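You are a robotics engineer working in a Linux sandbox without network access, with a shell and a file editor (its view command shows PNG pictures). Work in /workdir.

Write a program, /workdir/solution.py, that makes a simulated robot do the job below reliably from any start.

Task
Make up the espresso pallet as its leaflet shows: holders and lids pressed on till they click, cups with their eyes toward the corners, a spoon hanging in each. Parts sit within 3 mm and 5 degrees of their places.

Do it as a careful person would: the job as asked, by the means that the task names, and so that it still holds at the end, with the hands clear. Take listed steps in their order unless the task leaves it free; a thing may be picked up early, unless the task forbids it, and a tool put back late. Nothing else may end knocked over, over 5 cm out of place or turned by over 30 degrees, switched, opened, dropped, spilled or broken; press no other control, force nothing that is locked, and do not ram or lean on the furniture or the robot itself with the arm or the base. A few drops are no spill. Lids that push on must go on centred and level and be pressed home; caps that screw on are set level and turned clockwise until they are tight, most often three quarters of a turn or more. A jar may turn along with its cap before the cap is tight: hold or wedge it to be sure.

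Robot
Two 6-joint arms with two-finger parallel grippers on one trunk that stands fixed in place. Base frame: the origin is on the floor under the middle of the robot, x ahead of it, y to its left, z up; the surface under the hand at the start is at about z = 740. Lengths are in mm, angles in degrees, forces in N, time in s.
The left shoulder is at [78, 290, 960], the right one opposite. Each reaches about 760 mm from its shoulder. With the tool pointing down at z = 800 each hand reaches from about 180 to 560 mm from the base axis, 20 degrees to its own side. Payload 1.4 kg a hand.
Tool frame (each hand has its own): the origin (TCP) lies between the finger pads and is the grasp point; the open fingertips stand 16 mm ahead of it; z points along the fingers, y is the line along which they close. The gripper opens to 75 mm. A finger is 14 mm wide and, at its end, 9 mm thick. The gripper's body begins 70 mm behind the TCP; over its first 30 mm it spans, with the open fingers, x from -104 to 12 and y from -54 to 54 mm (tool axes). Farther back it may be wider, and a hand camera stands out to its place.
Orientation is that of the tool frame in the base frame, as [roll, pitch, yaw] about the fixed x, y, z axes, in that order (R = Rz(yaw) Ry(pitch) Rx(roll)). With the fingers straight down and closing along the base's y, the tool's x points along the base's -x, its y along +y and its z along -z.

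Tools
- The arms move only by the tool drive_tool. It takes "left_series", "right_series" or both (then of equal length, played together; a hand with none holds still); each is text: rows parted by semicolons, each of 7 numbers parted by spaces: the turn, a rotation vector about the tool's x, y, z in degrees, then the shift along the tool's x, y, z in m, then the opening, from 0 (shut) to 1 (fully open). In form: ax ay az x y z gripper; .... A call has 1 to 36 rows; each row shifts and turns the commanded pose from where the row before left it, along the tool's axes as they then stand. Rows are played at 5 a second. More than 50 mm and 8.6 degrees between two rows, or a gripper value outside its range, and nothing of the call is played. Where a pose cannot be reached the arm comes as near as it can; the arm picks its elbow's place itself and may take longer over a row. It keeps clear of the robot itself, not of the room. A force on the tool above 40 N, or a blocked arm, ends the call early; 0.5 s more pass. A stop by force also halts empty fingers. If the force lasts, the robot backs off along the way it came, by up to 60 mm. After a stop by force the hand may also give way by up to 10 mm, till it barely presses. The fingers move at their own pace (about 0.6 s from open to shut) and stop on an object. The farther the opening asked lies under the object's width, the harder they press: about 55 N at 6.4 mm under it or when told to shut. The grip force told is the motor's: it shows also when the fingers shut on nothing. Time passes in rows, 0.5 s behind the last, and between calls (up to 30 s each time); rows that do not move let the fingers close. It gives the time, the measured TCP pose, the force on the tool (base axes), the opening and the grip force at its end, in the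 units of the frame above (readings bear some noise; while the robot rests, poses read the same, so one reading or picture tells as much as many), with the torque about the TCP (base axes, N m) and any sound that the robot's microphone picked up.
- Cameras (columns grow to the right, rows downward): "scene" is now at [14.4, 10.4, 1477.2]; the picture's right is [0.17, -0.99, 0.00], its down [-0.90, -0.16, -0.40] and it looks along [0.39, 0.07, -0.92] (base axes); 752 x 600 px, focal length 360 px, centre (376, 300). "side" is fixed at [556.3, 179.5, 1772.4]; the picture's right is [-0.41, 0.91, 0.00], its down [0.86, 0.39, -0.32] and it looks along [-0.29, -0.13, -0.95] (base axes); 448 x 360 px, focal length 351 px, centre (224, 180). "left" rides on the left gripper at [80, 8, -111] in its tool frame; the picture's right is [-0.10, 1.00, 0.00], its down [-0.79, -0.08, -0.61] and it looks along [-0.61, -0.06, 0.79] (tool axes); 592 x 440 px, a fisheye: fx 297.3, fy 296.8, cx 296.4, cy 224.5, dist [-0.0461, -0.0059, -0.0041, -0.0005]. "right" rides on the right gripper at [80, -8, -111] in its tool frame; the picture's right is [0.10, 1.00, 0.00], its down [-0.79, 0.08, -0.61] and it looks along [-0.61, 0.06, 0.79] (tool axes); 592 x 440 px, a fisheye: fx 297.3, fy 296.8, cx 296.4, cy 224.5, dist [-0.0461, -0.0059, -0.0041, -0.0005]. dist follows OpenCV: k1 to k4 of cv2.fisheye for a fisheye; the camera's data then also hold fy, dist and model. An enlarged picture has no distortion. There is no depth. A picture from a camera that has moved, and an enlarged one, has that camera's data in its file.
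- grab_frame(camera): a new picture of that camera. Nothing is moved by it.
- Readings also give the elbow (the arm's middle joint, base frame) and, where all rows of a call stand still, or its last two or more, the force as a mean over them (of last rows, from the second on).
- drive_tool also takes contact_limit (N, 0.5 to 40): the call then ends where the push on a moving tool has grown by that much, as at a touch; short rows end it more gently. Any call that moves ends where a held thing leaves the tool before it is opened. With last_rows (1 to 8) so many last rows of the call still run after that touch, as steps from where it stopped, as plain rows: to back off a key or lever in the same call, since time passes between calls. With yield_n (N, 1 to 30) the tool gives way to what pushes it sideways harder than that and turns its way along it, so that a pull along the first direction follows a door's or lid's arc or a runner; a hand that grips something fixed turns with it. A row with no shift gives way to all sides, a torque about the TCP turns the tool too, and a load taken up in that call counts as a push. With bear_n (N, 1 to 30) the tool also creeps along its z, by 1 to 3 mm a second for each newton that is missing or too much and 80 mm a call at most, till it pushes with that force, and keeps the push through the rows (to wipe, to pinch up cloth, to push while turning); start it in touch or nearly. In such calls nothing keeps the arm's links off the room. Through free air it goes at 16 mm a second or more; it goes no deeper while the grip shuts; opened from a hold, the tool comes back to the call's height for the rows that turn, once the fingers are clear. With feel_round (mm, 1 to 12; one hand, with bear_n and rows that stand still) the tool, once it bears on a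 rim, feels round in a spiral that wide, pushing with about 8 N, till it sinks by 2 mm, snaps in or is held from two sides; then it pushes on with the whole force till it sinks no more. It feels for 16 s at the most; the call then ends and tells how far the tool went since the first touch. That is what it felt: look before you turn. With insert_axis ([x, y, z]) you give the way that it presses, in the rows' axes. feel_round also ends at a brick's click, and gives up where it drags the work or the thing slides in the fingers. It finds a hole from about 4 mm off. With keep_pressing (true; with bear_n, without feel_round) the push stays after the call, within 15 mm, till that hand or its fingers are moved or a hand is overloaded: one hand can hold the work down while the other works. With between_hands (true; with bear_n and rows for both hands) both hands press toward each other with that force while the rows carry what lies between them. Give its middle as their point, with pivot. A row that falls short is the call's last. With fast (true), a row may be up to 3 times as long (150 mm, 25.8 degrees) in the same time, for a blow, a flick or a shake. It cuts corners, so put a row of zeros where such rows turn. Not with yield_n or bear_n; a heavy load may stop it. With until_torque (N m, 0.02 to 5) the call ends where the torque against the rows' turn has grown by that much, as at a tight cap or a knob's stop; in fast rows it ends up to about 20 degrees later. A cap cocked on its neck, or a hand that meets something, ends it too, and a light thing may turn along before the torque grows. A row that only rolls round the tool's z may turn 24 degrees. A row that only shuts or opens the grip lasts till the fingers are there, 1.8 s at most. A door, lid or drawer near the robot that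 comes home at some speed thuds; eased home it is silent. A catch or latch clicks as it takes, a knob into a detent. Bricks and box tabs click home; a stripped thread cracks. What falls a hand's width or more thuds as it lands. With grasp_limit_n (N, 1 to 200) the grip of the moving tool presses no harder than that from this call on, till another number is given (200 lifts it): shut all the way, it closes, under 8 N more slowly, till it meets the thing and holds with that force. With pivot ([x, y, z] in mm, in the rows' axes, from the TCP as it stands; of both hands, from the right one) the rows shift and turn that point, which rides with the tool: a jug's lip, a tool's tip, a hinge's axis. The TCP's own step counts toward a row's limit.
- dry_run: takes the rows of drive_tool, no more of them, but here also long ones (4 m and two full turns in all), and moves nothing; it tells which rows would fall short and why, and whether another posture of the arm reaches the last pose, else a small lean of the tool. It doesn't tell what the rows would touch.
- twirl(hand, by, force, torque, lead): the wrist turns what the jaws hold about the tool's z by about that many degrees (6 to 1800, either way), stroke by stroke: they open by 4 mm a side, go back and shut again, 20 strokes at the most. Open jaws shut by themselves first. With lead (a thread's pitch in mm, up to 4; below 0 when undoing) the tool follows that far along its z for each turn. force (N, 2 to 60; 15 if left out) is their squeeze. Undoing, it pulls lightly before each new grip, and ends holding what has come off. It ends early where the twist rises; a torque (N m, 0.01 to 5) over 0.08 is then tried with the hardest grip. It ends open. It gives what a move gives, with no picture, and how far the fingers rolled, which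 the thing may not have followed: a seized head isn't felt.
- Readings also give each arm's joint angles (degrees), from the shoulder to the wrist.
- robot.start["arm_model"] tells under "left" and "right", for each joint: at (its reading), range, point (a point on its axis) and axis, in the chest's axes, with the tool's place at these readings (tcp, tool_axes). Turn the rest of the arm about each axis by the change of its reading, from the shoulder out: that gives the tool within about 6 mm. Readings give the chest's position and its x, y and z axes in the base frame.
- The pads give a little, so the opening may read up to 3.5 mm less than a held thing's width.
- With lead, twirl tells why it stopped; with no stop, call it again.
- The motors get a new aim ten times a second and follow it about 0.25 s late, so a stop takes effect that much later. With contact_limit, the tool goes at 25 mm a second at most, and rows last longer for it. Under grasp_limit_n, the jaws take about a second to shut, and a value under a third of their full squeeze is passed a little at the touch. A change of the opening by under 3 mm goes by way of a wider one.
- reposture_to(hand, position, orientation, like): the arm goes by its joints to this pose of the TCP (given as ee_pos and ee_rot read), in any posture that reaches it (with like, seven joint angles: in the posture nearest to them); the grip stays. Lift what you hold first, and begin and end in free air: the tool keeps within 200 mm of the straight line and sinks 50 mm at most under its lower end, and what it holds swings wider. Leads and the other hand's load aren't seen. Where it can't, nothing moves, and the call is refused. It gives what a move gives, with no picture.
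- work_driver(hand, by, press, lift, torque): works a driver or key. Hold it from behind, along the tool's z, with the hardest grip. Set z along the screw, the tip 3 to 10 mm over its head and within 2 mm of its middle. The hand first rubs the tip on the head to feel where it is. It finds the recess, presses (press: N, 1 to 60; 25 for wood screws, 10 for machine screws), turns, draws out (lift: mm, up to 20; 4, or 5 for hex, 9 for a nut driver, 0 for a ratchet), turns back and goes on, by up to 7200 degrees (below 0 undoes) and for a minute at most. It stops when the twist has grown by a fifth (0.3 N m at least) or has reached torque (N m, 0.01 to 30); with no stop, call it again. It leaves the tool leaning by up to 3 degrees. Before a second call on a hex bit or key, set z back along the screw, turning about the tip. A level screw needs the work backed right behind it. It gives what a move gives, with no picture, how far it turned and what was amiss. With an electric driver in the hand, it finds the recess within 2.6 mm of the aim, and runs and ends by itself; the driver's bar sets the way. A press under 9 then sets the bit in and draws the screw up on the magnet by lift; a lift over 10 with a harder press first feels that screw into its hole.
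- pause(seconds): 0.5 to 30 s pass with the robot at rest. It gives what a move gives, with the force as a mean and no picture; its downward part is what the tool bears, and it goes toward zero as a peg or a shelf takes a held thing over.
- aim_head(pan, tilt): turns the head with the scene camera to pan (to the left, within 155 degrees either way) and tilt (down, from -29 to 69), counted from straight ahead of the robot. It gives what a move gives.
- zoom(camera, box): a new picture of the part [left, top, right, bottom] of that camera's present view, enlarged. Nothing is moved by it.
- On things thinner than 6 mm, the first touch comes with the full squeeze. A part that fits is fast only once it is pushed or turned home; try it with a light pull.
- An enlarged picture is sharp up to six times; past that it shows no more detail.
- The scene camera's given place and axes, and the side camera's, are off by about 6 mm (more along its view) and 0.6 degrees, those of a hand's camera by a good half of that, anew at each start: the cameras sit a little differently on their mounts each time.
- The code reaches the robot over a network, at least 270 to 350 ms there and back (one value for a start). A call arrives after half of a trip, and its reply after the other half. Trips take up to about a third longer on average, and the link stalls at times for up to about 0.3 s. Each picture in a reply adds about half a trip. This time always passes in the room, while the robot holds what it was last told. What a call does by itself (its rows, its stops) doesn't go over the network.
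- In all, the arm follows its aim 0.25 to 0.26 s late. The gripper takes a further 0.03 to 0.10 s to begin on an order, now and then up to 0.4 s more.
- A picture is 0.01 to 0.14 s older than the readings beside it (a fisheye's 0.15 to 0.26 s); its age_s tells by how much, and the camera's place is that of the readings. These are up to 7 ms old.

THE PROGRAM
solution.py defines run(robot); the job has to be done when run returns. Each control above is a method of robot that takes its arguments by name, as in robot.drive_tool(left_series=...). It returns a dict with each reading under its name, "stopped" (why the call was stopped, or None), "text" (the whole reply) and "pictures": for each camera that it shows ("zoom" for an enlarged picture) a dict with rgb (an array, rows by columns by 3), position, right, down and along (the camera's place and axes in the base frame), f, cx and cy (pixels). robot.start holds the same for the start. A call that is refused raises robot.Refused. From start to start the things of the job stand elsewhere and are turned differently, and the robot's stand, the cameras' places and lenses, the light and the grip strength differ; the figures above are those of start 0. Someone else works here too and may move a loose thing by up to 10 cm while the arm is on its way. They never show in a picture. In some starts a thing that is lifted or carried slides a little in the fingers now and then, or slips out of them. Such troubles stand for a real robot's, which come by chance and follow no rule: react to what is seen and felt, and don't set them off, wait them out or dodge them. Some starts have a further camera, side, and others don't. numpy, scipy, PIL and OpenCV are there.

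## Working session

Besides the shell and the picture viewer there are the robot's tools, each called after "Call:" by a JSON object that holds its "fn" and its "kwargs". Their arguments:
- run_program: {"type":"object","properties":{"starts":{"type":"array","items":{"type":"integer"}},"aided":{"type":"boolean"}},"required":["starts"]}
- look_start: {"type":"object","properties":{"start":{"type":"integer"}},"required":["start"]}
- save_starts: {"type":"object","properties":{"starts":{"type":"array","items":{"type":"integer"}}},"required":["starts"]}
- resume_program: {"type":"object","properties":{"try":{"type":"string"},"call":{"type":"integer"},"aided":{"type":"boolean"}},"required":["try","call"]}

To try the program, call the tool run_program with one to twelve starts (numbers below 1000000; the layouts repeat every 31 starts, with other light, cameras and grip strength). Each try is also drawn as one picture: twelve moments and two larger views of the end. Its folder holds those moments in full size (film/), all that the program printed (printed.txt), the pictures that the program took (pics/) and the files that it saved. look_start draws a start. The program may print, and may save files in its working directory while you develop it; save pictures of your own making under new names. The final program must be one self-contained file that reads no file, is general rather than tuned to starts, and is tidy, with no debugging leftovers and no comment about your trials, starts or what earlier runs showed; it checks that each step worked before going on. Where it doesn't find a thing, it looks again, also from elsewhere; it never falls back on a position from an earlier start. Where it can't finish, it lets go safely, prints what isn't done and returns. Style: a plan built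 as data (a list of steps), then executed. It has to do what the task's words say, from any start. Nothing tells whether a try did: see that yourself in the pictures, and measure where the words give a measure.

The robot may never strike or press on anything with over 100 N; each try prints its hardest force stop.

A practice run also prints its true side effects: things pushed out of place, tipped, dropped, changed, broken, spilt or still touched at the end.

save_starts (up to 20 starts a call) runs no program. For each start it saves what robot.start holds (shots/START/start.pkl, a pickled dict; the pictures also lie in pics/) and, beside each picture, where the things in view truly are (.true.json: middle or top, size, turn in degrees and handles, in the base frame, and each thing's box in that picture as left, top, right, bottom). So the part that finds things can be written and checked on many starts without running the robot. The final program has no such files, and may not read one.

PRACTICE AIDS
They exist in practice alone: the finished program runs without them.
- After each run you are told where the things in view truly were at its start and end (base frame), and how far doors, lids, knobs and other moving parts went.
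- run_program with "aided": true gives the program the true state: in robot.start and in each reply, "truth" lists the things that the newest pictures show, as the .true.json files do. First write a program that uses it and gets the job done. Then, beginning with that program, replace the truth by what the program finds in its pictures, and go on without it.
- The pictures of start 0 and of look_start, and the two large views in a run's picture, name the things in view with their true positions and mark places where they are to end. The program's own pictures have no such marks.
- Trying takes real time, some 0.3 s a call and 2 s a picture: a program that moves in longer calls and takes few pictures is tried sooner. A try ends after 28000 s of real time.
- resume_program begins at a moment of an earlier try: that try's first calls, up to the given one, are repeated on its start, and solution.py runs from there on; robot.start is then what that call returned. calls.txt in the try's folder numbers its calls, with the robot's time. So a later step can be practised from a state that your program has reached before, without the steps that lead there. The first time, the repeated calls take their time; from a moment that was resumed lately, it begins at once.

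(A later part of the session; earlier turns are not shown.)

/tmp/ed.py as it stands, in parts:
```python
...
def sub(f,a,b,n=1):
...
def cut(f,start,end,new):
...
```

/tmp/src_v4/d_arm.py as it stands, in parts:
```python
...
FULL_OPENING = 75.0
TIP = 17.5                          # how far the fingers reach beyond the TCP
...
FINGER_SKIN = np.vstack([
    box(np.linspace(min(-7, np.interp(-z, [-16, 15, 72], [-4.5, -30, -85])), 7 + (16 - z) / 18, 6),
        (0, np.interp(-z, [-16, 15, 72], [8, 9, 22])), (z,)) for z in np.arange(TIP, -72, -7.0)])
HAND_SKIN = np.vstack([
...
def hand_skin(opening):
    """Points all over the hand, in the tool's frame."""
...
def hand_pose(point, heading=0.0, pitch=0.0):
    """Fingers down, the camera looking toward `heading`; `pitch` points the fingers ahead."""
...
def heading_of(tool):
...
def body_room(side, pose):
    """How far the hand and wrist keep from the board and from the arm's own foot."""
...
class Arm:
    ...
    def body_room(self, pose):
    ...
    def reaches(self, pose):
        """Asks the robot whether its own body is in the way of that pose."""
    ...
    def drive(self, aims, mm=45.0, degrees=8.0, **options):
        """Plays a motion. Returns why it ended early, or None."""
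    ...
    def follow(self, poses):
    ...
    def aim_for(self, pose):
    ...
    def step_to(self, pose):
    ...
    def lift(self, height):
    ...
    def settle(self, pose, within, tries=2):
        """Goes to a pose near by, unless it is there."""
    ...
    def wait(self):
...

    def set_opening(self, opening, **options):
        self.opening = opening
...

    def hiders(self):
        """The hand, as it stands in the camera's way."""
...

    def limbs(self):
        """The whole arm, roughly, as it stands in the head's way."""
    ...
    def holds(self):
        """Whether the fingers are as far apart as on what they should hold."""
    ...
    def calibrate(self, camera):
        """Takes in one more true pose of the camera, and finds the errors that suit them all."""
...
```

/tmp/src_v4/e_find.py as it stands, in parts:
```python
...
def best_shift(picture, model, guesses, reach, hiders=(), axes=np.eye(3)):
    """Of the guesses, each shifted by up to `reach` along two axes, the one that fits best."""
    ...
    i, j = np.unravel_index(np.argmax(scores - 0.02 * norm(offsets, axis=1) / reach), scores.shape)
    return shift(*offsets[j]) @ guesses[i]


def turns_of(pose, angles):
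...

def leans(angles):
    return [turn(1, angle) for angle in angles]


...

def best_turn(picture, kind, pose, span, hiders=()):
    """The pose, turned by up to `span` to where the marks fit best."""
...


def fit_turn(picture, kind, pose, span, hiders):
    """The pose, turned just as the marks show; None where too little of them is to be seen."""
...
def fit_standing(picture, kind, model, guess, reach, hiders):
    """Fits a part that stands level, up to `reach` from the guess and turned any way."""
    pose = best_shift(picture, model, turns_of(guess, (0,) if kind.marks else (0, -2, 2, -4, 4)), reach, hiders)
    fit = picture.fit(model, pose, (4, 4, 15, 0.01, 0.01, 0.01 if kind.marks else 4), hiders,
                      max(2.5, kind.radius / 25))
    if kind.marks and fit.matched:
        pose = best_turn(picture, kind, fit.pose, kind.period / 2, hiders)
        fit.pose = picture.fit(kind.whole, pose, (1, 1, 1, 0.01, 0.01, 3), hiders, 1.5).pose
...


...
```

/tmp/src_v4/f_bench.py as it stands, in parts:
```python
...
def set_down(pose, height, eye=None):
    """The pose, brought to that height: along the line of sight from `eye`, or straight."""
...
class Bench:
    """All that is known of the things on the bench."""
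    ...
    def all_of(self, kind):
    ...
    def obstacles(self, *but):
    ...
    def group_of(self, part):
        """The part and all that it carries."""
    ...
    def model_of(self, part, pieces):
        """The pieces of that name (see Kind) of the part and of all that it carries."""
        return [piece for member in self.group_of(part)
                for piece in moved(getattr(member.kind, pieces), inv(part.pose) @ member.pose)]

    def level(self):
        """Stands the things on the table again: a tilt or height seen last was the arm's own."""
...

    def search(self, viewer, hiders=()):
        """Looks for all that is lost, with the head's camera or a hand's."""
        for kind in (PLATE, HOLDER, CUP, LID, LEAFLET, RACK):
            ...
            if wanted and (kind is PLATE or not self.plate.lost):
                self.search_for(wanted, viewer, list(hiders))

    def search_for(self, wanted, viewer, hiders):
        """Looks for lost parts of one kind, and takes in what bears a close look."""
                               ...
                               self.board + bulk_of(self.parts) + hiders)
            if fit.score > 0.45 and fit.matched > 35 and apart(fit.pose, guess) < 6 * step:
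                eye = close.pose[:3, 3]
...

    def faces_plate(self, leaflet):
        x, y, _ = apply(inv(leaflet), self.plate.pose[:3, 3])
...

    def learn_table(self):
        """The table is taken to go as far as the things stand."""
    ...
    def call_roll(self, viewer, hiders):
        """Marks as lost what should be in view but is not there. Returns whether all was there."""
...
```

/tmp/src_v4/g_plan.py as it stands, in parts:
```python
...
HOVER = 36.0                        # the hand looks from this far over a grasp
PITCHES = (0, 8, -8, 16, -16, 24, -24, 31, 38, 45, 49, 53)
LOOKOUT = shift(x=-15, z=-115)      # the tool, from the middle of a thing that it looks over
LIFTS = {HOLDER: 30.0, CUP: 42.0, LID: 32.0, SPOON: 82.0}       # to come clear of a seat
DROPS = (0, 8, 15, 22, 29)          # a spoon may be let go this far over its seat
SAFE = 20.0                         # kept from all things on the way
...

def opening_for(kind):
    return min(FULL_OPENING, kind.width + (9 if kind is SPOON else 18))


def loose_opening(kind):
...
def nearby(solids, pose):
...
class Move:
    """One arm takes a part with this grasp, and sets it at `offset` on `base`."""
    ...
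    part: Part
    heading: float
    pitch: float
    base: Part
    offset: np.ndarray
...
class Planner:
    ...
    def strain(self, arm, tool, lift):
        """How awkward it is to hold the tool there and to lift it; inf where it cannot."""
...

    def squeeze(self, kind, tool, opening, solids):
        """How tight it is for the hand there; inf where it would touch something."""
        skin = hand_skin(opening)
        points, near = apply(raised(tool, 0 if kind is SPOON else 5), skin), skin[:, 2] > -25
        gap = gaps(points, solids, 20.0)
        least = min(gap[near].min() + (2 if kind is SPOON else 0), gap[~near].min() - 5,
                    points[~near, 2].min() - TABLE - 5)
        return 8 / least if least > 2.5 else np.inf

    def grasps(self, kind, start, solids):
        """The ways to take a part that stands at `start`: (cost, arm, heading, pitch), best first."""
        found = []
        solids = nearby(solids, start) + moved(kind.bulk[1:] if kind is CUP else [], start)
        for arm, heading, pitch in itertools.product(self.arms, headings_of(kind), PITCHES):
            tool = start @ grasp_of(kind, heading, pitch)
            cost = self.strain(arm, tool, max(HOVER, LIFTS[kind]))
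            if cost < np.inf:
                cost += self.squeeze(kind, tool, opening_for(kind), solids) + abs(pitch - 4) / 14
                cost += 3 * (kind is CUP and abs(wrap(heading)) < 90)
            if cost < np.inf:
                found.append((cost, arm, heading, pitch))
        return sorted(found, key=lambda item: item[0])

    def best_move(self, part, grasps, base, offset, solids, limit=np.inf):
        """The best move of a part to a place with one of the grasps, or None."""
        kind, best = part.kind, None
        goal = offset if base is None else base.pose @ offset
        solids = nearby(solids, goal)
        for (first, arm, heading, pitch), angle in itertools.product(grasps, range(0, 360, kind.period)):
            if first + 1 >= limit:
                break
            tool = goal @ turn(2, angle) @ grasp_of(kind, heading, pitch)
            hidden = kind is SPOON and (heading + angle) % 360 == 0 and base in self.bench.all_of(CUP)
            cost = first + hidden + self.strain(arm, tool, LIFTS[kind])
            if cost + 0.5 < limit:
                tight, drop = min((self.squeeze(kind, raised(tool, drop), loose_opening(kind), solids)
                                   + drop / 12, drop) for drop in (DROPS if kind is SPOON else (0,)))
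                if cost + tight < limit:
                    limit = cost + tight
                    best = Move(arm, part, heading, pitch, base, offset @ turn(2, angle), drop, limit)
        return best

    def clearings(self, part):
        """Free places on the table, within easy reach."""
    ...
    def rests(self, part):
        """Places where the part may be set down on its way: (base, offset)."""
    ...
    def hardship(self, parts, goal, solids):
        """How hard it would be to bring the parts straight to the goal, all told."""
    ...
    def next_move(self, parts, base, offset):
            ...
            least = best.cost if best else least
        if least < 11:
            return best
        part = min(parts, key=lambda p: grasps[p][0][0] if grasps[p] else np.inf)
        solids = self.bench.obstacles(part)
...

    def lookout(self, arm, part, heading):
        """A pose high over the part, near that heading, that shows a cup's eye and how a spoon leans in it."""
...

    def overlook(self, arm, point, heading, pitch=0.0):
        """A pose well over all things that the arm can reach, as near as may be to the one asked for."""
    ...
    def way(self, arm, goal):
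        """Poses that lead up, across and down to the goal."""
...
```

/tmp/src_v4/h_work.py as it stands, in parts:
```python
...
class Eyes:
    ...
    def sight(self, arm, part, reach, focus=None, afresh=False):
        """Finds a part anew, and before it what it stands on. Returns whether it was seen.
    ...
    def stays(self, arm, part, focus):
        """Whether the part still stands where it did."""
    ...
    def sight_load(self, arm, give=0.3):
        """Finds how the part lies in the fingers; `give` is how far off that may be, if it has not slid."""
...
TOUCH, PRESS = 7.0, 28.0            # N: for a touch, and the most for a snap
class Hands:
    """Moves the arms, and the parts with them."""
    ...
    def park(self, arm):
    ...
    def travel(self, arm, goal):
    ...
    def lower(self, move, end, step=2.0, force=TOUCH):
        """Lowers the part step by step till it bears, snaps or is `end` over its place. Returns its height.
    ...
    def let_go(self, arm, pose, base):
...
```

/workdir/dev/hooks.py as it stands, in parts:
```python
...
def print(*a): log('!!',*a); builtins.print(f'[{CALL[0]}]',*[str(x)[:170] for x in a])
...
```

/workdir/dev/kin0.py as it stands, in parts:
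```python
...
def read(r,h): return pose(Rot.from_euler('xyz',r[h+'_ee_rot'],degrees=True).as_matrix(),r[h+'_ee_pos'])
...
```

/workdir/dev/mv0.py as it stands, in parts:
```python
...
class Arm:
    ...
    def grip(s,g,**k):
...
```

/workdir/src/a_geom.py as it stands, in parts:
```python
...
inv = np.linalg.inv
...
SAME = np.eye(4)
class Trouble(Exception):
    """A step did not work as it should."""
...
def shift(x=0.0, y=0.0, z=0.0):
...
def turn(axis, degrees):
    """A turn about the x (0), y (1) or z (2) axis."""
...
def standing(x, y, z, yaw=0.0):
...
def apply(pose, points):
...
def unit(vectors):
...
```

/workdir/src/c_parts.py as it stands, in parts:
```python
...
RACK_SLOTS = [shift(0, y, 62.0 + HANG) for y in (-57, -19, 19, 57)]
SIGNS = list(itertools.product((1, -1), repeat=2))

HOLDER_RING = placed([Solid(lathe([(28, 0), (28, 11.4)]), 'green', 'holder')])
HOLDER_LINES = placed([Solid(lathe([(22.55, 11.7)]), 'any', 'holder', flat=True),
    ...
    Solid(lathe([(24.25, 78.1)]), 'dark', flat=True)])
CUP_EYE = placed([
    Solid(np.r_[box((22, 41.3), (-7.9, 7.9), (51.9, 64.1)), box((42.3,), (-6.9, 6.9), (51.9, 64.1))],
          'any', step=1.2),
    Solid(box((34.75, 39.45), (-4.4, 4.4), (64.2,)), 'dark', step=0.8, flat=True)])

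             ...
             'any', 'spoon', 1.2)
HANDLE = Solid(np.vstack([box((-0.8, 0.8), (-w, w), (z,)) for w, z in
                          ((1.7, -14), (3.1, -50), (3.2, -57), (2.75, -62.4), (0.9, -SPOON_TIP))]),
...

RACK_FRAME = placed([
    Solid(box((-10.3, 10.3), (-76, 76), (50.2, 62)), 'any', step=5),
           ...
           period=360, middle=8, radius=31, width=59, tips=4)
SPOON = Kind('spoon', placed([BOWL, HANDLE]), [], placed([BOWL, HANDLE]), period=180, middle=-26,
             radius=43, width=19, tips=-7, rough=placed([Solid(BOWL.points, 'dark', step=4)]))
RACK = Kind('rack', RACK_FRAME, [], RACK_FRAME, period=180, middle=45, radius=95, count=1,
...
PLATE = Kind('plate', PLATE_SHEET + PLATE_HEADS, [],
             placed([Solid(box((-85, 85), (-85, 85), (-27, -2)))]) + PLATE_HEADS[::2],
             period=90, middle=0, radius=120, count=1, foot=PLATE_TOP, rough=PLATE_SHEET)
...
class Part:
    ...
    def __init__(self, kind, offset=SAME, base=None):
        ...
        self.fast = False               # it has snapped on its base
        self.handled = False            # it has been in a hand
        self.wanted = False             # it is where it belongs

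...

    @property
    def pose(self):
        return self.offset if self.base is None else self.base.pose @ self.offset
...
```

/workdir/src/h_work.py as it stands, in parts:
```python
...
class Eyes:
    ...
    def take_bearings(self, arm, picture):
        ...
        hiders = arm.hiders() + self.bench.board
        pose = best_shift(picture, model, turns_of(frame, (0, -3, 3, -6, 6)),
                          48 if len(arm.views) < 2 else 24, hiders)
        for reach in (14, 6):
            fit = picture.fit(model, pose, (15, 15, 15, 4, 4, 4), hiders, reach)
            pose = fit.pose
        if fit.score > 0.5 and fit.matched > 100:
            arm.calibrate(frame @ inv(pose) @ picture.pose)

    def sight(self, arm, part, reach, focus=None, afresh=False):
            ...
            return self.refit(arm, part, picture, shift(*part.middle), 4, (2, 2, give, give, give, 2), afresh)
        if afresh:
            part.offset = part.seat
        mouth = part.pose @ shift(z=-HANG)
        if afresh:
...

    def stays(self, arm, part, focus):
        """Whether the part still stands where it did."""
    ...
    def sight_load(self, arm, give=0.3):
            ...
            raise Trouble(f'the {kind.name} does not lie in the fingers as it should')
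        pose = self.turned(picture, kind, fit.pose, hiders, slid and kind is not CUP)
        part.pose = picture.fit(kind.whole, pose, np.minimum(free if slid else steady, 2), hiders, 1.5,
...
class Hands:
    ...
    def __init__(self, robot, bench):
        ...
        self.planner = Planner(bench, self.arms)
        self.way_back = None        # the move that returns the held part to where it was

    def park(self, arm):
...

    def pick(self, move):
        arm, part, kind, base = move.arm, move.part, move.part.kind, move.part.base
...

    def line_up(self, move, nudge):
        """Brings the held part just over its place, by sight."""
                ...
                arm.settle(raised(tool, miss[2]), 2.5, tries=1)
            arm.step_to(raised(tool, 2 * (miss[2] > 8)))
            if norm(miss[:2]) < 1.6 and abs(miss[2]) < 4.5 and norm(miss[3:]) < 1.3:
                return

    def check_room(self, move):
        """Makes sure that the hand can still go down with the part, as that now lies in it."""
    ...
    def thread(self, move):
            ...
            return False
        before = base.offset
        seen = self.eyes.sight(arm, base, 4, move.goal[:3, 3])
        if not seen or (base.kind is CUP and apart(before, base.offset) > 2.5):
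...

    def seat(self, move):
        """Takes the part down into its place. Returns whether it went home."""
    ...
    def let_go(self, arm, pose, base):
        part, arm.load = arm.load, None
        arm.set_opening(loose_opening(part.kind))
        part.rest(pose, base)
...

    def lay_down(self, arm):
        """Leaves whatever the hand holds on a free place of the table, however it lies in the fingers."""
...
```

View /tmp/m.png

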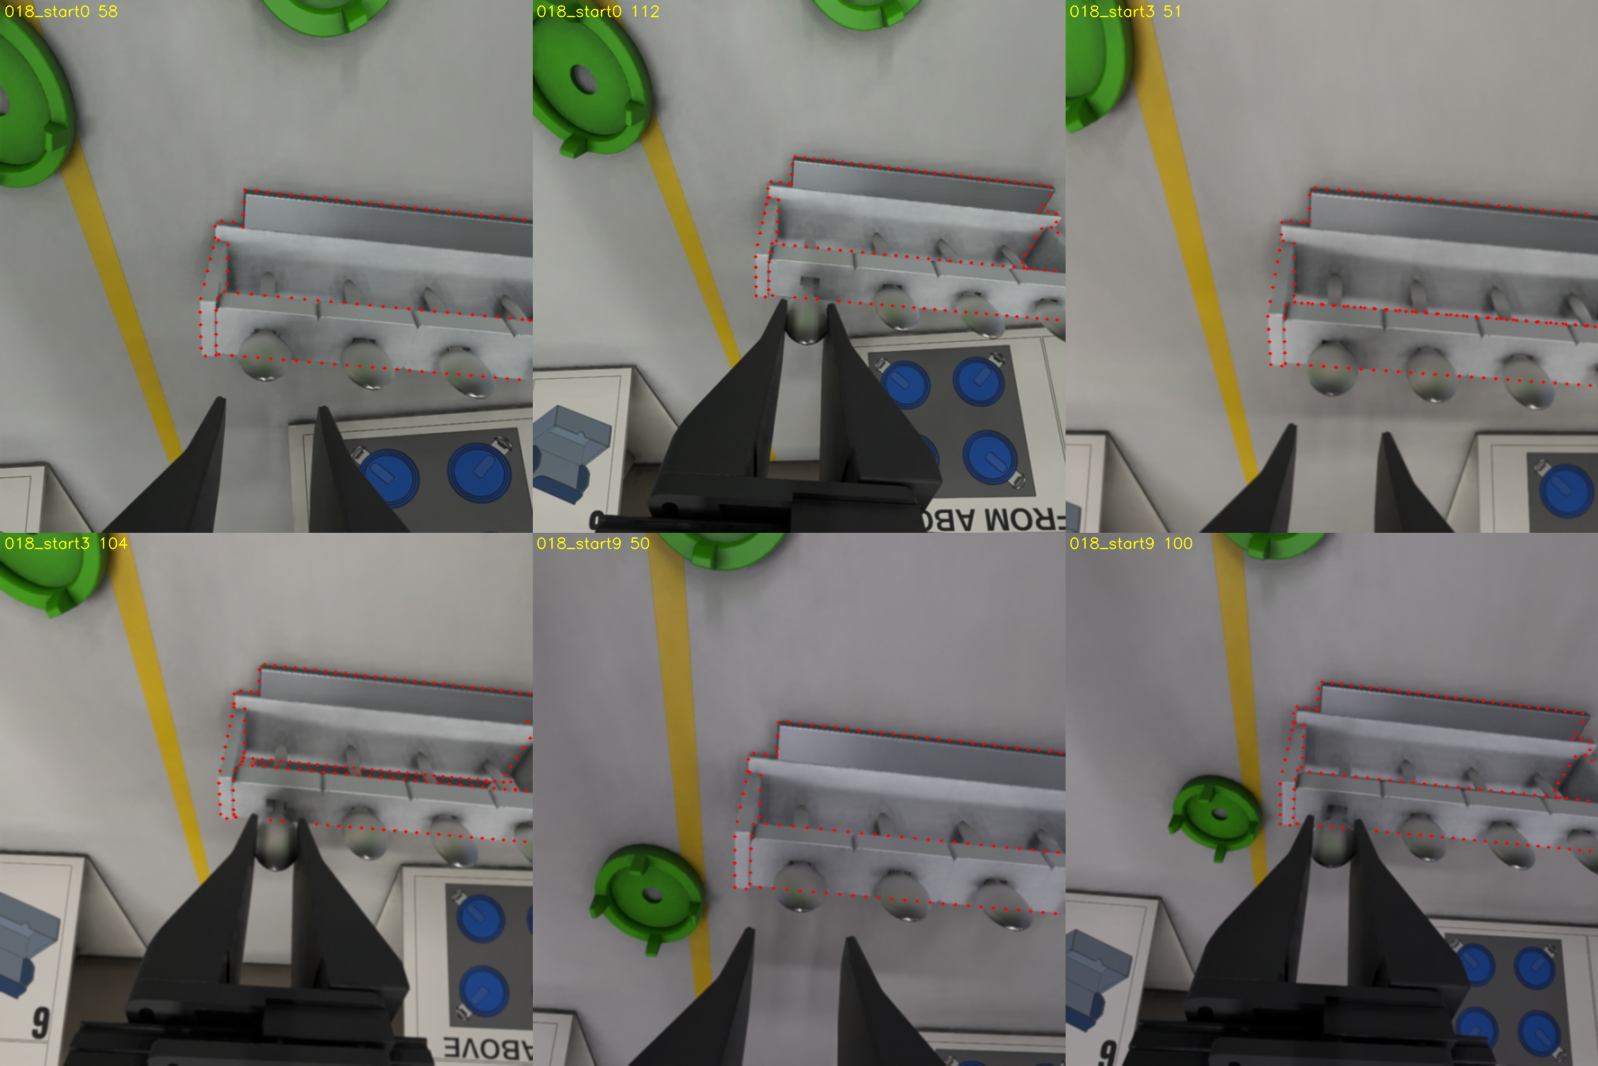

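```bash
cd /workdir && python3 - <<'E'
exec(open('/tmp/ed.py').read())
# ---- shapes
sub('c_parts.py','''CUP_EYE = placed([
    Solid(np.r_[box((22, 41.3), (-7.9, 7.9), (51.9, 64.1)), box((42.3,), (-6.9, 6.9), (51.9, 64.1))],
          'any', step=1.2),
''','''EYE_PLAN = np.r_[box((26.5, 41.3), (-7.9, 7.9), (0,)), box((42.3,), (-6.9, 6.9), (0,))]
CUP_EYE = placed([
    Solid(np.r_[box((22,), (-7.9, 7.9), (51.9, 64.1)), EYE_PLAN + [0, 0, 51.9], EYE_PLAN + [0, 0, 64.1]],
          'any', step=1.2),
    Solid(EYE_PLAN + [0, 0, 64.15], 'any', step=1.2, flat=True),
''')
cut('c_parts.py','HANDLE = Solid(','RACK_FRAME','''SHANK, SHANK_END = (
    Solid(np.vstack([box((-0.8, 0.8), (-w, w), (z,)) for w, z in profile]), 'any', 'spoon', step)
    for step, profile in ((1.2, ((1.7, -14), (3.1, -50), (3.2, -57), (2.75, -62.4), (1.3, -66))),
                          (0.3, ((1.9, -64), (0.9, -SPOON_TIP)))))

''')
sub('c_parts.py','''SPOON = Kind('spoon', placed([BOWL, HANDLE]), [], placed([BOWL, HANDLE]), period=180, middle=-26,
             radius=43, width=19, tips=-7, rough''','''SPOON = Kind('spoon', placed([BOWL, SHANK, SHANK_END]), [], placed([BOWL, SHANK]), period=180, middle=-26,
             radius=43, width=19, tips=-5.5, rough''')
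sub('c_parts.py','''        self.handled = False            # it has been in a hand
''','''        self.handled = False            # a hand has moved it
        self.marks_seen = False         # its last sighting showed how it is turned
''')
# ---- arm
sub('d_arm.py','''(z,)) for z in np.arange(TIP, -72, -7.0)])''','''(z,))
    for z in (*np.arange(TIP, -7, -3.5), *np.arange(-7, -72, -7.0))])''')
cut('d_arm.py','    def set_opening(','    def hiders','''    def grip(self, force=200):
        self.opening = 0
        self.drive([self.aim], grasp_limit_n=force)

    def open(self, opening):
        self.opening = opening
        self.drive([self.aim])

''')
# ---- finding
sub('e_find.py','''    return shift(*offsets[j]) @ guesses[i]
''','''    return Fit(shift(*offsets[j]) @ guesses[i], scores[i, j])
''')
cut('e_find.py','def leans(','def best_turn','''def leans(ahead, aside=(0,)):
    return [turn(0, a) @ turn(1, b) for a in aside for b in ahead]


def locate(picture, model, guess, frame, reach, doubt, hiders, variants=(SAME,)):
    """Fits a model that may be `reach` from the guess any way, and turned in `frame` as the variants are."""
    view = unit(frame[:3, 3] - picture.pose[:3, 3])
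    depths = [shift(*depth * reach * view) for depth in ((0, -0.5, 0.5) if reach > 10 else (0,))]
    starts = [best_shift(picture, model, [depth @ frame @ variant @ inv(frame) @ guess for depth in depths],
                         reach, hiders, np.vstack([square_to(view), view])) for variant in variants]
    fits = sorted(starts, key=lambda fit: -fit.score)[:6]
    for width in (5, 2.5) if reach > 10 else (2.5 if len(variants) < 20 else 1.5,):
        fits = [picture.fit(model, fit.pose, doubt, hiders, width, fit.pose @ inv(guess) @ frame) for fit in fits]
    return max(fits, key=lambda fit: fit.matched / (fit.matched + 6) * fit.score)


''')
sub('e_find.py','''    pose = best_shift(picture, model, turns_of(guess, (0,) if kind.marks else (0, -2, 2, -4, 4)), reach, hiders)
    fit = picture.fit(model, pose, (4, 4, 15, 0.01, 0.01, 0.01 if kind.marks else 4), hiders,
                      max(2.5, kind.radius / 25))
    if kind.marks and fit.matched:
''','''    fit = best_shift(picture, model, turns_of(guess, (0,) if kind.marks else (0, -2, 2, -4, 4)), reach, hiders)
    fit = picture.fit(model, fit.pose, (4, 4, 15, 0.01, 0.01, 0.01 if kind.marks else 4), hiders,
                      max(2.5, kind.radius / 25))
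    if kind.marks and fit.score > 0.45:
''')
# ---- bench
sub('f_bench.py','''        """The pieces of that name (see Kind) of the part and of all that it carries."""
        return [piece for member in self.group_of(part)
''','''        """The pieces of that name (see Kind) of the part and of all that it carries in a known way."""
        return [piece for member in self.group_of(part)
                if member is part or not (member.kind is SPOON and member.handled)
''')
sub('f_bench.py','''    def search(self, viewer, hiders=()):
        """Looks for all that is lost, with the head's camera or a hand's."""''','''    def search(self, viewer, hiders=(), least=0.62):
        """Looks for all that is lost, with the head's camera or a hand's; `least` is the score it takes."""''')
sub('f_bench.py','self.search_for(wanted, viewer, list(hiders))','self.search_for(wanted, viewer, list(hiders), least)')
sub('f_bench.py','def search_for(self, wanted, viewer, hiders):','def search_for(self, wanted, viewer, hiders, least):')
cut('f_bench.py','            if fit.score > 0.45 and fit.matched > 35','    def faces_plate','''            if fit.score > least and fit.matched > 35 and apart(fit.pose, guess) < 6 * step:
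                eye = close.pose[:3, 3]
                if kind is PLATE and viewer is self.head and self.table is None:
                    self.head.error = raised(self.head.error, kind.foot - fit.pose[2, 3])
                    eye = None
                pose = set_down(fit.pose, kind.foot, eye)
                if kind.count == 1 or self.room_for(kind, pose, self.parts) > -8:
                    wanted.pop().rest(pose, None)

    @staticmethod
    def room_for(kind, pose, others):
        """How far a part at that pose would keep from the others."""
        return gaps(apply(pose, kind.skin), bulk_of(others)).min()

''')
# ---- planner
cut('g_plan.py','DROPS = (','def opening_for','''DROPS = (-2, 8, 15, 22, 29)         # a spoon is let go bedded in its seat, or else this far over it
SAFE = 20.0                         # kept from all things on the way


@functools.cache
def grasps_of(kind):
    """The tool's poses in a part's frame that hold it between the fingertips: (cost, pose)."""
    grasps = []
    for heading, pitch in itertools.product(range(0, 360, 180 if kind is SPOON else 15), PITCHES):
        cost, tool = abs(pitch - 4) / 14, hand_pose((0, 0, 0), heading, pitch)
        if kind is SPOON:
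            grasps += [(cost, tool @ shift(aside, 0, -TIP - kind.tips)) for aside in (-2.5, 2.5)]
        elif kind is not CUP or abs(wrap(heading, 180)) <= 45:
            grasps.append((cost + 3 * (kind is CUP and abs(wrap(heading)) < 90),
                           raised(tool, kind.tips) @ shift(-1 - 8 * math.sin(math.radians(pitch)), 0, -TIP)))
    return grasps


''')
sub('g_plan.py','''    heading: float
    pitch: float
    base: Part''','''    grasp: np.ndarray               # the tool in the part's frame
    base: Part''')
cut('g_plan.py','''    @property
    def grasp(self):''','''    @property
    def goal''','')
cut('g_plan.py','    def squeeze(','    def clearings','''    def squeeze(self, kind, tool, opening, solids):
        """How tight it is for the hand there; inf where it would touch something."""
        skin = np.r_[hand_skin(opening), hand_skin(kind.width)[:2 * len(FINGER_SKIN) * (kind is SPOON)]]
        points, near = apply(raised(tool, 0 if kind is SPOON else 5), skin), skin[:, 2] > -25
        gap = gaps(points, solids, 20.0)
        least = min(gap[near].min() + (1.7 if kind is SPOON else 0), gap[~near].min() - 5,
                    points[~near, 2].min() - TABLE - 5)
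        return 8 / least if least > 2.5 else np.inf

    def grasps(self, kind, start, solids):
        """The ways to take a part that stands at `start`: (cost, arm, grasp), best first."""
        found = []
        solids = nearby(solids, start) + moved(kind.bulk[1:] if kind is CUP else [], start)
        for arm, (cost, grasp) in itertools.product(self.arms, grasps_of(kind)):
            cost += self.strain(arm, start @ grasp, max(HOVER, LIFTS[kind]))
            if cost < np.inf:
                cost += self.squeeze(kind, start @ grasp, opening_for(kind), solids)
            if cost < np.inf:
                found.append((cost, arm, grasp))
        return sorted(found, key=lambda item: item[0])

    def best_move(self, part, grasps, base, offset, solids, limit=np.inf):
        """The best move of a part to a place with one of the grasps, or None."""
        kind, best = part.kind, None
        goal = offset if base is None else base.pose @ offset
        solids = nearby(solids, goal)
        for (first, arm, grasp), angle in itertools.product(grasps, range(0, 360, kind.period)):
            if first + 1 >= limit:
                break
            tool = goal @ turn(2, angle) @ grasp
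            hidden = kind is SPOON and base in self.bench.all_of(CUP) and tool[:3, 1] @ goal[:3, 1] > 0
            cost = first + hidden + self.strain(arm, tool, LIFTS[kind])
            for drop in DROPS if kind is SPOON else (0,):
                total = cost + (6 + drop / 12 if drop > 0 else 0)
                if total + 0.5 < limit:
                    total += self.squeeze(kind, raised(tool, drop), loose_opening(kind), solids)
                    if total < limit:
                        limit, best = total, Move(arm, part, grasp, base, offset @ turn(2, angle), drop, total)
        return best

    def best_shove(self, handles, motion):
        """The best move that takes one of the handles through a small level motion, or None."""
        moves = [Move(arm, handle, grasp, None, motion @ handle.pose, 0,
                      cost + self.strain(arm, motion @ handle.pose @ grasp, HOVER)) for handle in handles
                 for cost, arm, grasp in self.grasps(handle.kind, handle.pose, self.bench.obstacles(handle))]
        return min((move for move in moves if move.cost < np.inf), key=lambda move: move.cost, default=None)

    def plate_shift(self):
        """The shift that the plate needs for its cups' eyes to be clear of the robot's board, or None."""
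        bench, plate = self.bench, self.bench.plate
        lack = BOARD_EDGE[0] + 50 - min((plate.pose @ corner @ EYE)[0, 3] for corner in CORNERS)
        others = [part for part in bench.parts if part.root is not plate]
        shifts = (turn(2, swing) @ shift(x=length) @ turn(2, -swing)
                  for length in np.arange(min(lack, 42), 12, -5) for swing in (0, 20, -20))
        return next((motion for motion in shifts if bench.room_for(PLATE, motion @ plate.pose, others) > 8), None)

''')
sub('g_plan.py','''        if least < 11:
            return best
''','''        if least < 11 or (best and apart(best.part.pose, best.goal) < 15):
            return best
''')
cut('g_plan.py','    def lookout(','    def overlook','''    def lookouts(self, arms, part, heading=None):
        """Poses high over the part, best first and each from another side: (arm, pose).

        They show a cup's eye; a spoon is seen aslant from outside, which shows its lean both ways.
        """
        cup = next((p for p in (part, part.base) if p and p.kind is CUP), None)
        hung = any(member.kind is SPOON for member in self.bench.group_of(part))
        solids, skin = nearby(self.bench.obstacles(), part.pose), hand_skin(FULL_OPENING)
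        views, taken = [], []
        for arm, swing, pitch in itertools.product(arms, range(-180, 180, 15), (-10, 0, 12, 25, 40, 55)):
            facing = swing + (arm.heading if heading is None else heading)
            tool = hand_pose(part.middle, facing, pitch) @ LOOKOUT
            tool = raised(tool, max(0, TABLE + 125 - tool[2, 3]))
            cost = abs(swing) / 70 + abs(pitch - 15 * hung) / 15 + min(apart(arm.pose, tool), 300) / 100
            if cup:
                behind = math.cos(math.radians(facing - yaw_of(cup.pose)))
                cost += max(14 * (behind + 0.6), -3 * (behind + 0.6)) if hung \\
                    else max(0, behind - 0.2) * (4 + pitch / 6)
            views.append((cost + self.strain(arm, tool, 0), facing, arm, tool))
        for cost, facing, arm, tool in sorted(views, key=lambda view: view[0]):
            if cost < np.inf and all(abs(wrap(facing - other)) > 40 for other in taken) \\
                    and gaps(apply(tool, skin), solids).min() > 12:
                taken.append(facing)
                yield arm, tool

''')
sub('c_parts.py','''SIGNS = list(itertools.product((1, -1), repeat=2))
''','''SIGNS = list(itertools.product((1, -1), repeat=2))
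CORNERS = [standing(i * STUD, j * STUD, 0, bearing([i, j])) for i, j in SIGNS]     # x toward the corner
''')
sub('c_parts.py','''             placed([Solid(box((-85, 85), (-85, 85), (-27, -2)))]) + PLATE_HEADS[::2],''','''             placed([Solid(box(*[np.linspace(-85, 85, 5)] * 2, (-27, -2)))]) + PLATE_HEADS[::2],''')
# ---- work
sub('h_work.py','''        pose = best_shift(picture, model, turns_of(frame, (0, -3, 3, -6, 6)),
                          48 if len(arm.views) < 2 else 24, hiders)
        for reach in (14, 6):
            fit = picture.fit(model, pose, (15, 15, 15, 4, 4, 4), hiders, reach)
            pose = fit.pose
        if fit.score > 0.5 and fit.matched > 100:
            arm.calibrate(frame @ inv(pose) @ picture.pose)
''','''        fit = best_shift(picture, model, turns_of(frame, (0, -3, 3, -6, 6)),
                         48 if len(arm.views) < 2 else 24, hiders)
        for reach in (14, 6):
            fit = picture.fit(model, fit.pose, (15, 15, 15, 4, 4, 4), hiders, reach)
        if fit.score > 0.5 and fit.matched > 100:
            arm.calibrate(frame @ inv(fit.pose) @ picture.pose)
''')
cut('h_work.py','''        if afresh:
            part.offset = part.seat
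''','    def stays','''        mouth = shift(z=-HANG)
        if not afresh and self.refit(arm, part, picture, part.pose @ mouth, 1, (0.4, 0.7, 0.6, 0.7, 0.3, 1), False):
            return True
        part.offset = part.seat
        return self.refit(arm, part, picture, part.pose @ mouth, 3, (0.7, 0.7, 0.5, 2, 2, 4), True,
                          leans(np.arange(-7.5, 8, 2.5), range(-9, 10, 3)))

    def refit(self, arm, part, picture, frame, reach, doubt, afresh, variants=(SAME,)):
        """Fits the part, with all that it carries, to the picture. Returns whether it is there."""
        kind, bench = part.kind, self.bench
        hiders = arm.hiders() + bench.obstacles(*bench.group_of(part))
        doubt = (*doubt[:5], 0.01) if kind.marks else doubt
        fit = locate(picture, bench.model_of(part, 'body'), part.pose, frame, reach, doubt, hiders, variants)
        as_expected = fit.matched > 90 and apart(fit.pose, part.pose) < 7
        if fit.score < (0.36 if as_expected else 0.5) or fit.matched < 20:
            return False
        pose = self.turned(picture, part, fit.pose, arm.hiders() + bench.obstacles(part), afresh)
        part.pose = picture.fit(bench.model_of(part, 'whole'), pose, np.minimum(doubt, 2), hiders, 1.5,
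                                frame).pose
        return True

    @staticmethod
    def turned(picture, part, pose, hiders, afresh):
        """The pose, turned as the part's marks show, if they do."""
        for span in (12, part.kind.period / 2)[:1 + afresh] if part.kind.marks else ():
            found = fit_turn(picture, part.kind, pose, span, hiders)
            part.marks_seen = found is not None
            if part.marks_seen:
                return found
        return pose

''')
sub('h_work.py','pose = self.turned(picture, kind, fit.pose, hiders, slid','pose = self.turned(picture, part, fit.pose, hiders, slid')
sub('h_work.py','''        self.way_back = None        # the move that returns the held part to where it was
''','''        self.came_from = None       # where the held part was: (base, offset)
        self.surveyed = set()       # the parts that were checked since a hand last touched any
''')
cut('h_work.py','    def pick(','    def line_up','''    def take_hold(self, move):
        """Brings the open hand round the part by sight, and shuts it. Returns how the part lies in it."""
        arm, part, kind = move.arm, move.part, move.part.kind
        arm.opening = opening_for(kind)
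        self.surveyed.clear()
        self.travel(arm, raised(part.pose @ move.grasp, HOVER))
        for reach, height, within in ((12, 12, 2), (4, 0, 1.3)):
            if not self.eyes.sight(arm, part, reach) and height:
                raise Trouble(f'the {kind.name} is not to be seen')
            tool = part.pose @ move.grasp
            arm.settle(raised(tool, arm.pose[2, 3] - tool[2, 3]), 2.5, tries=1)
            arm.settle(raised(tool, height), within)
        arm.grip()
        if not -5 < arm.width - kind.width < 3:
            raise Trouble(f'the fingers missed the {kind.name}')
        offset = inv(arm.pose) @ part.pose
        return shift(y=-offset[1, 3]) @ offset

    def pick(self, move):
        arm, part, kind, base = move.arm, move.part, move.part.kind, move.part.base
        offset = self.take_hold(move)
        self.came_from = base, part.seat if base else part.offset
        start, tool = part.pose, arm.pose
        part.base, part.offset, part.handled, arm.load = arm, offset, True, part
        arm.step_to(shift(*start[:3, 2] * LIFTS[kind]) @ tool)
        if base and not self.eyes.stays(arm, base, start[:3, 3]):
            arm.drive([arm.aim_for(tool)], 5, contact_limit=20)
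            self.let_go(arm, start, base)
            raise Trouble(f'the {kind.name} does not come out of the {base.kind.name}')
        self.eyes.sight_load(arm, 1 if kind is SPOON else 3)

    def shove(self, move, motion):
        """Grips a part that is fast on another, and takes both through a small level motion."""
        arm, handle = move.arm, move.part
        offset = self.take_hold(move)
        end, arm.heard, handle.base.handled = motion @ handle.pose @ inv(offset), '', True
        arm.drive([arm.aim_for(end)], 3, 1.5)
        arm.settle(end, 1 if handle.kind is LID else 4)
        handle.base.pose = motion @ handle.base.pose
        handle.fast = 'pop' not in arm.heard
        arm.drive([arm.aim_for(arm.pose)], 2)
        arm.open(loose_opening(handle.kind))
        arm.lift(HOVER)

''')
sub('h_work.py','''            arm.step_to(raised(tool, 2 * (miss[2] > 8)))
''','''            arm.step_to(raised(tool, 2 * (miss[2] > 8)))
            if arm.push > 2 * TOUCH:
                arm.lift(20)
                raise Trouble(f'the {kind.name} meets something over its place')
''')
cut('h_work.py','''        before = base.offset
''','    def seat','''        before, held = base.offset, part.offset
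        seen = self.eyes.sight(arm, base, 4, move.goal[:3, 3])
        if not seen or (base.kind is CUP and apart(before, base.offset) > 2.5):
            base.offset = before
            return False
        self.eyes.sight_load(arm)
        x, y, _ = apply(inv(move.goal) @ part.pose, [0, 0, -SPOON_TIP])
        if abs(x) > 5 or abs(y) > 5.5:
            return False
        part.offset = held
        if self.lower(move, max(move.drop + 1, 9), 8) > max(move.drop + 4, 20):
            return False
        if move.drop < 0:
            self.bed(move)
        return True

    @staticmethod
    def bed(move):
        """Beds a spoon in its slot with a grip so light that it slides; one that falls the last bit leans."""
        arm, tool = move.arm, move.goal @ inv(move.part.offset)
        arm.step_to(raised(tool, 4))
        arm.grip(force=1)
        arm.wait()
        arm.drive([arm.aim_for(raised(tool, move.drop))], 2.5)

''')
sub('h_work.py','arm.set_opening(loose_opening(part.kind))','arm.open(loose_opening(part.kind))')
cut('h_work.py','    def lay_down',None,'''    def put_away(self, arm):
        """Tries to set the held part down properly: where it came from, or at another free place."""
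        part, solids = arm.load, self.bench.obstacles(arm.load)
        moves = (self.planner.best_move(part, [(0, arm, inv(part.offset))], *place, solids)
                 for place in [self.came_from] + self.planner.rests(part))
        for move in itertools.islice(filter(None, moves), 3):
            try:
                self.set_down(move)
            except Trouble:
                arm.wait()
            if not arm.holds():
                return

    def lay_down(self, arm):
        """Leaves whatever the hand holds on a free place of the table, however it lies in the fingers."""
        part = arm.load
        lowest = apply(arm.pose, np.r_[hand_skin(arm.width), apply(part.offset, part.kind.skin)])[:, 2].min()
        tools = [standing(*spot, yaw) @ shift(*-part.middle[:2], -lowest) @ arm.pose
                 for spot in self.planner.clearings(part) for yaw in range(0, 360, 30)]
        self.travel(arm, raised(min(tools, key=lambda tool: self.planner.strain(arm, tool, 30), default=arm.pose), 30))
        arm.drive([raised(arm.aim, -50)], 3, contact_limit=TOUCH)
        self.let_go(arm, levelled(part.pose, TABLE), None)
        part.lost = True

    def empty(self, arm):
        """Gets the hand free and clear, whatever it was about."""
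        arm.wait()
        part = arm.load
        if arm.holds():
            self.put_away(arm)
        if arm.holds():
            self.lay_down(arm)
        elif arm.load:
            arm.load = None
            part.rest(levelled(part.pose, TABLE), None)
            part.lost = True
        if arm.opening == 0:
            arm.open(min(FULL_OPENING, arm.width + 10))
        self.park(arm)
''')
E
cat > src/i_run.py <<'E'


# ---------------------------------------------------------------- the job

SEATS = {HOLDER: turn(2, 45), CUP: shift(z=HOLDER_FLOOR),       # in a corner's frame
         LID: shift(z=LID_SEAT), SPOON: EYE @ shift(z=HANG)}    # in the cup's
LIMITS = {HOLDER: (3, 3, 5, 5), CUP: (2.2, 2.5, 2.5, 3.5),      # aside, too high, turned, tilted
          LID: (3, 3, 5, 5), SPOON: (3, 3, 4.5, 3.8)}
TRIES, MENDS = 9, 3


@dataclass
class Step:
    """See to it that this corner of the plate has its part of this kind, sitting as it should."""
    kind: Kind
    corner: int = 0
    slack: float = 1.0              # the limits are taken so many times

    def __str__(self):
        return 'the plate' if self.kind is PLATE else f'the {self.kind.name} at corner {self.corner + 1}'


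def make_plan(bench, planner):
    """The leaflet's steps, corner by corner, and then rounds that set the cups and spoons straight.

    The eye that is easiest to reach gets its spoon last, so that the others may pass through it.
    """
    places = [bench.plate.pose @ corner @ SEATS[CUP] for corner in CORNERS]
    near_first = sorted(range(4), key=lambda corner: places[corner][0, 3])
    built = bench.board + bulk_of(part for part in bench.parts if part.kind not in SEATS)
    built += [piece for place in places for piece in moved(CUP.bulk + moved(LID.bulk, SEATS[LID]), place)]
    hard_first = sorted(range(4), key=lambda corner: -planner.hardship(
        bench.all_of(SPOON), places[corner] @ SEATS[SPOON], built))
    return [Step(HOLDER, near_first[-1]), Step(PLATE),
            *(Step(HOLDER, corner) for corner in near_first[::-1]),
            *(Step(CUP, corner) for corner in near_first),
            *(Step(LID, corner) for corner in near_first),
            *(Step(SPOON, corner, slack=4) for corner in hard_first),
            *(Step(kind, corner, slack) for slack in (1, 1.15, 1.3)
              for corner in hard_first for kind in (CUP, SPOON))]


class Job:
    """Carries out the steps, and copes with what goes wrong in them."""

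    def __init__(self, robot):
        self.bench = Bench(robot)
        self.hands = Hands(robot, self.bench)
        self.arms, self.eyes, self.planner = self.hands.arms, self.hands.eyes, self.hands.planner
        self.faults = {str(Step(kind, corner)): 'is not in place' for kind in SEATS for corner in range(4)}

    def prepare(self):
        """Finds the things, and learns how far the arms' readings are off."""
        bench = self.bench
        for arm in self.arms:
            self.hands.park(arm)
        bench.search(bench.head)
        if bench.plate.lost:
            self.find_lost()
        for arm in self.arms:
            self.hands.calibrate(arm)
        bench.board = moved(BOARD, shift(*np.mean([arm.errors[6:9] for arm in self.arms], 0)))
        bench.learn_table()
        self.find_lost()

    def find_lost(self):
        """Looks for what is lost: with the head, and then with each hand from several places."""
        bench = self.bench
        for (x, y), arm in itertools.product(((0, 0), (330, 40), (330, 260), (470, 40), (450, 300), (260, 170)),
                                             self.arms):
            if any(part.lost for part in bench.things if part.kind is not LEAFLET):
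                view = self.planner.overlook(arm, (x, y * arm.side, 960), 0) if x else None
                if view is not None:
                    self.hands.travel(arm, view)
                    bench.search(arm, arm.hiders(), 0.55)
                bench.search(bench.head, self.hands.limbs(), 0.5 if x > 400 else 0.62)
        if bench.plate.lost:
            raise Trouble('the plate is not to be seen')

    def recover(self):
        """Frees the hands, and finds what has fallen or been moved."""
        for arm in sorted(self.arms, key=lambda a: a.load is None):
            self.hands.empty(arm)
        self.bench.level()
        self.bench.call_roll(self.bench.head, self.hands.limbs())
        self.find_lost()

    def part_at(self, kind, corner):
        plate = self.bench.plate
        return next((part for part in self.bench.all_of(kind)
                     if part.root is plate and apart(part.pose, plate.pose @ CORNERS[corner]) < 50), None)

    def place_for(self, step):
        """What the step's part is to sit on, and where on that."""
        if step.kind in (HOLDER, CUP):
            return self.bench.plate, CORNERS[step.corner] @ SEATS[step.kind]
        cup = self.part_at(CUP, step.corner)
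        if cup is None:
            raise Trouble('its cup is not in place')
        return cup, SEATS[step.kind]

    def survey(self, part):
        """Looks how a part sits on its base, from other sides if need be."""
        seen = False
        for arm, view in itertools.islice(self.planner.lookouts(self.arms, part), 3):
            self.hands.travel(arm, view)
            seen |= self.eyes.sight(arm, part, 14, afresh=True)
            if seen and (part.marks_seen or part.kind is not CUP):
                break
        if not seen and not part.fast:
            part.rest(levelled(part.pose, TABLE), None)
            part.lost = True
            raise Trouble(f'the {part.kind.name} is not in its place')
        self.hands.surveyed.add(part)

    def inspect(self, step):
        """What is wrong with the step's part, or None."""
        kind = step.kind
        if kind is PLATE:
            clear = self.bench.plate.handled or self.planner.plate_shift() is None
            return None if clear else 'is too near the robot'
        part, seat = self.part_at(kind, step.corner), self.place_for(step)[1]
        if part is None:
            return 'is not in place'
        if part not in self.hands.surveyed:
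            self.survey(part)
        if kind in (HOLDER, LID) and not part.fast:
            return 'has not clicked'
        miss = inv(seat) @ part.offset
        x, y, z = apply(miss, [0, 0, kind.middle]) - [0, 0, kind.middle]
        misses = math.hypot(x, y), abs(z), abs(wrap(yaw_of(miss), kind.period)), tilt_of(miss)
        fault = next((f'is {word} by {value:.1f} {measure}' for word, measure, value, limit in zip(
            ('aside', 'too high or low', 'turned', 'tilted'), ('mm', 'mm', 'degrees', 'degrees'),
            misses, LIMITS[kind]) if value > limit * step.slack), None)
        if part.fast:
            part.offset = seat @ turn(2, yaw_of(miss))
        elif kind is CUP and not fault:
            part.offset = seat @ levelled(miss, 0)
        part.wanted = True
        return fault

    def choose(self, find, *args):
        """The best move that `find` gives and the robot's own body is not in the way of, or None."""
        for _ in range(12):
            move = find(*args)
            blocked = [(move.arm, tool, np.inf) for tool in (move.tools() if move else ())
                       if move.arm.body_room(tool) < 25 and not move.arm.reaches(tool)]
            if not blocked:
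                return move
            self.planner.shunned += blocked
        return None

    def shove(self, part, motion):
        """Shifts or turns a part where it stands, by one of the parts that are fast on it."""
        handles = [other for other in self.bench.parts if other.base is part and other.fast]
        move = self.choose(self.planner.best_shove, handles, motion)
        if move is None:
            raise Trouble(f'no hand can shift the {part.kind.name}')
        self.planner.shunned.append((move.arm, move.tools()[0], 1))
        self.hands.shove(move, motion)

    def bring(self, parts, base, seat, wary):
        """Makes the next move that brings one of the parts to its seat. If `wary`, first calls the roll."""
        bench, move = self.bench, parts and self.choose(self.planner.next_move, parts, base, seat)
        if not move:
            return False
        arm, part, kind, tools = move.arm, move.part, move.part.kind, move.tools()
        try:
            if part not in self.hands.surveyed:
                for _, view in itertools.islice(self.planner.lookouts([arm], part, heading_of(tools[0])), 1):
                    arm.opening = opening_for(kind)
                    self.hands.travel(arm, view)
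                    if wary and not (bench.call_roll(arm, arm.hiders())
                                     and bench.call_roll(bench.head, self.hands.limbs())):
                        raise Trouble('something has been moved')
                    before = part.pose
                    self.eyes.sight(arm, part, 14, afresh=part.base is None)
                    if abs(yaw_of(inv(before) @ part.pose)) > 8:
                        return True
            part.wanted = False
            self.hands.pick(move)
            self.hands.set_down(move)
        except Trouble:
            self.planner.shunned.append((arm, tools[arm.load is not None], 2.5))
            raise
        if move.base not in (None, base):
            self.survey(part)
        return True

    def mend(self, step, wary):
        """Makes the next move toward the step's end."""
        bench, kind = self.bench, step.kind
        if kind is PLATE:
            return self.shove(bench.plate, self.planner.plate_shift())
        there, (base, seat) = self.part_at(kind, step.corner), self.place_for(step)
        if there and kind is CUP and self.part_at(LID, step.corner):
            return self.shove(there, levelled(base.pose @ seat, 0) @ inv(levelled(there.pose, 0)))
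        free = [there] if there else [part for part in bench.all_of(kind) if not part.wanted]
        if not (self.bring(free, base, seat, wary)
                or (kind is SPOON and not there and self.bring(bench.all_of(kind), base, seat, wary))):
            raise Trouble(f'no {kind.name} can be brought there')
        return None

    def carry_out(self, step):
        """Checks and mends till the step is done. Returns whether the next steps can follow."""
        troubles, troubled, mends = [], False, 0
        for attempt in range(TRIES):
            try:
                if troubled:
                    self.recover()
                troubled = False
                self.bench.level()
                self.faults[str(step)] = 'could not be checked'
                fault = self.faults[str(step)] = self.inspect(step)
                there = self.part_at(step.kind, step.corner)
                if not fault or mends == MENDS or (there and there.fast) or attempt == TRIES - 1:
                    break
                mends += there is not None
                self.bench.level()
                self.mend(step, wary=attempt < 3)
            except Trouble as trouble:
                print(f'Trouble with {step}: {trouble}.')
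                troubles.append(str(trouble))
                troubled = True
                if troubles[-3:] == troubles[-1:] * 3:
                    break
        if troubled:
            self.recover()
        return step.kind in (PLATE, SPOON) or self.part_at(step.kind, step.corner) is not None

    def finish(self):
        """Lets go of whatever is held, takes the hands away, and tells how things stand."""
        for arm in sorted(self.arms, key=lambda a: a.load is None):
            try:
                self.hands.empty(arm)
            except Trouble as trouble:
                print(f'The {arm.name} arm could not be taken away: {trouble}.')
        faults = [f'{what} {fault}' for what, fault in self.faults.items() if fault and what != str(Step(PLATE))]
        print('Not done: ' + '; '.join(faults) + '.' if faults else 'The pallet is made up.')


def run(robot):
    job = Job(robot)
    try:
        job.prepare()
        for step in make_plan(job.bench, job.planner):
            if not job.carry_out(step):
                raise Trouble(f'{step} could not be placed')
    except Trouble as trouble:
        print(f'Stopped: {trouble}.')
    job.finish()
E
head -3 /tmp/src_v4/i_run.py; cat dev/build.py; grep -n "set_opening\|way_back\|lookout(\|grasp_of\|HANDLE" src/*.py
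```

```text
# ---------------------------------------------------------------- the job

SEATS = {HOLDER: turn(2, 45), CUP: shift(z=HOLDER_FLOOR),       # in a corner's frame
import sys,glob
src=''.join(open(f).read() for f in sorted(glob.glob('/workdir/src/[a-z]_*.py')))
for f in sys.argv[1:]: src+='\n'+open(f).read()
open('/workdir/solution.py','w').write(src.rstrip('\n')+'\n')
```

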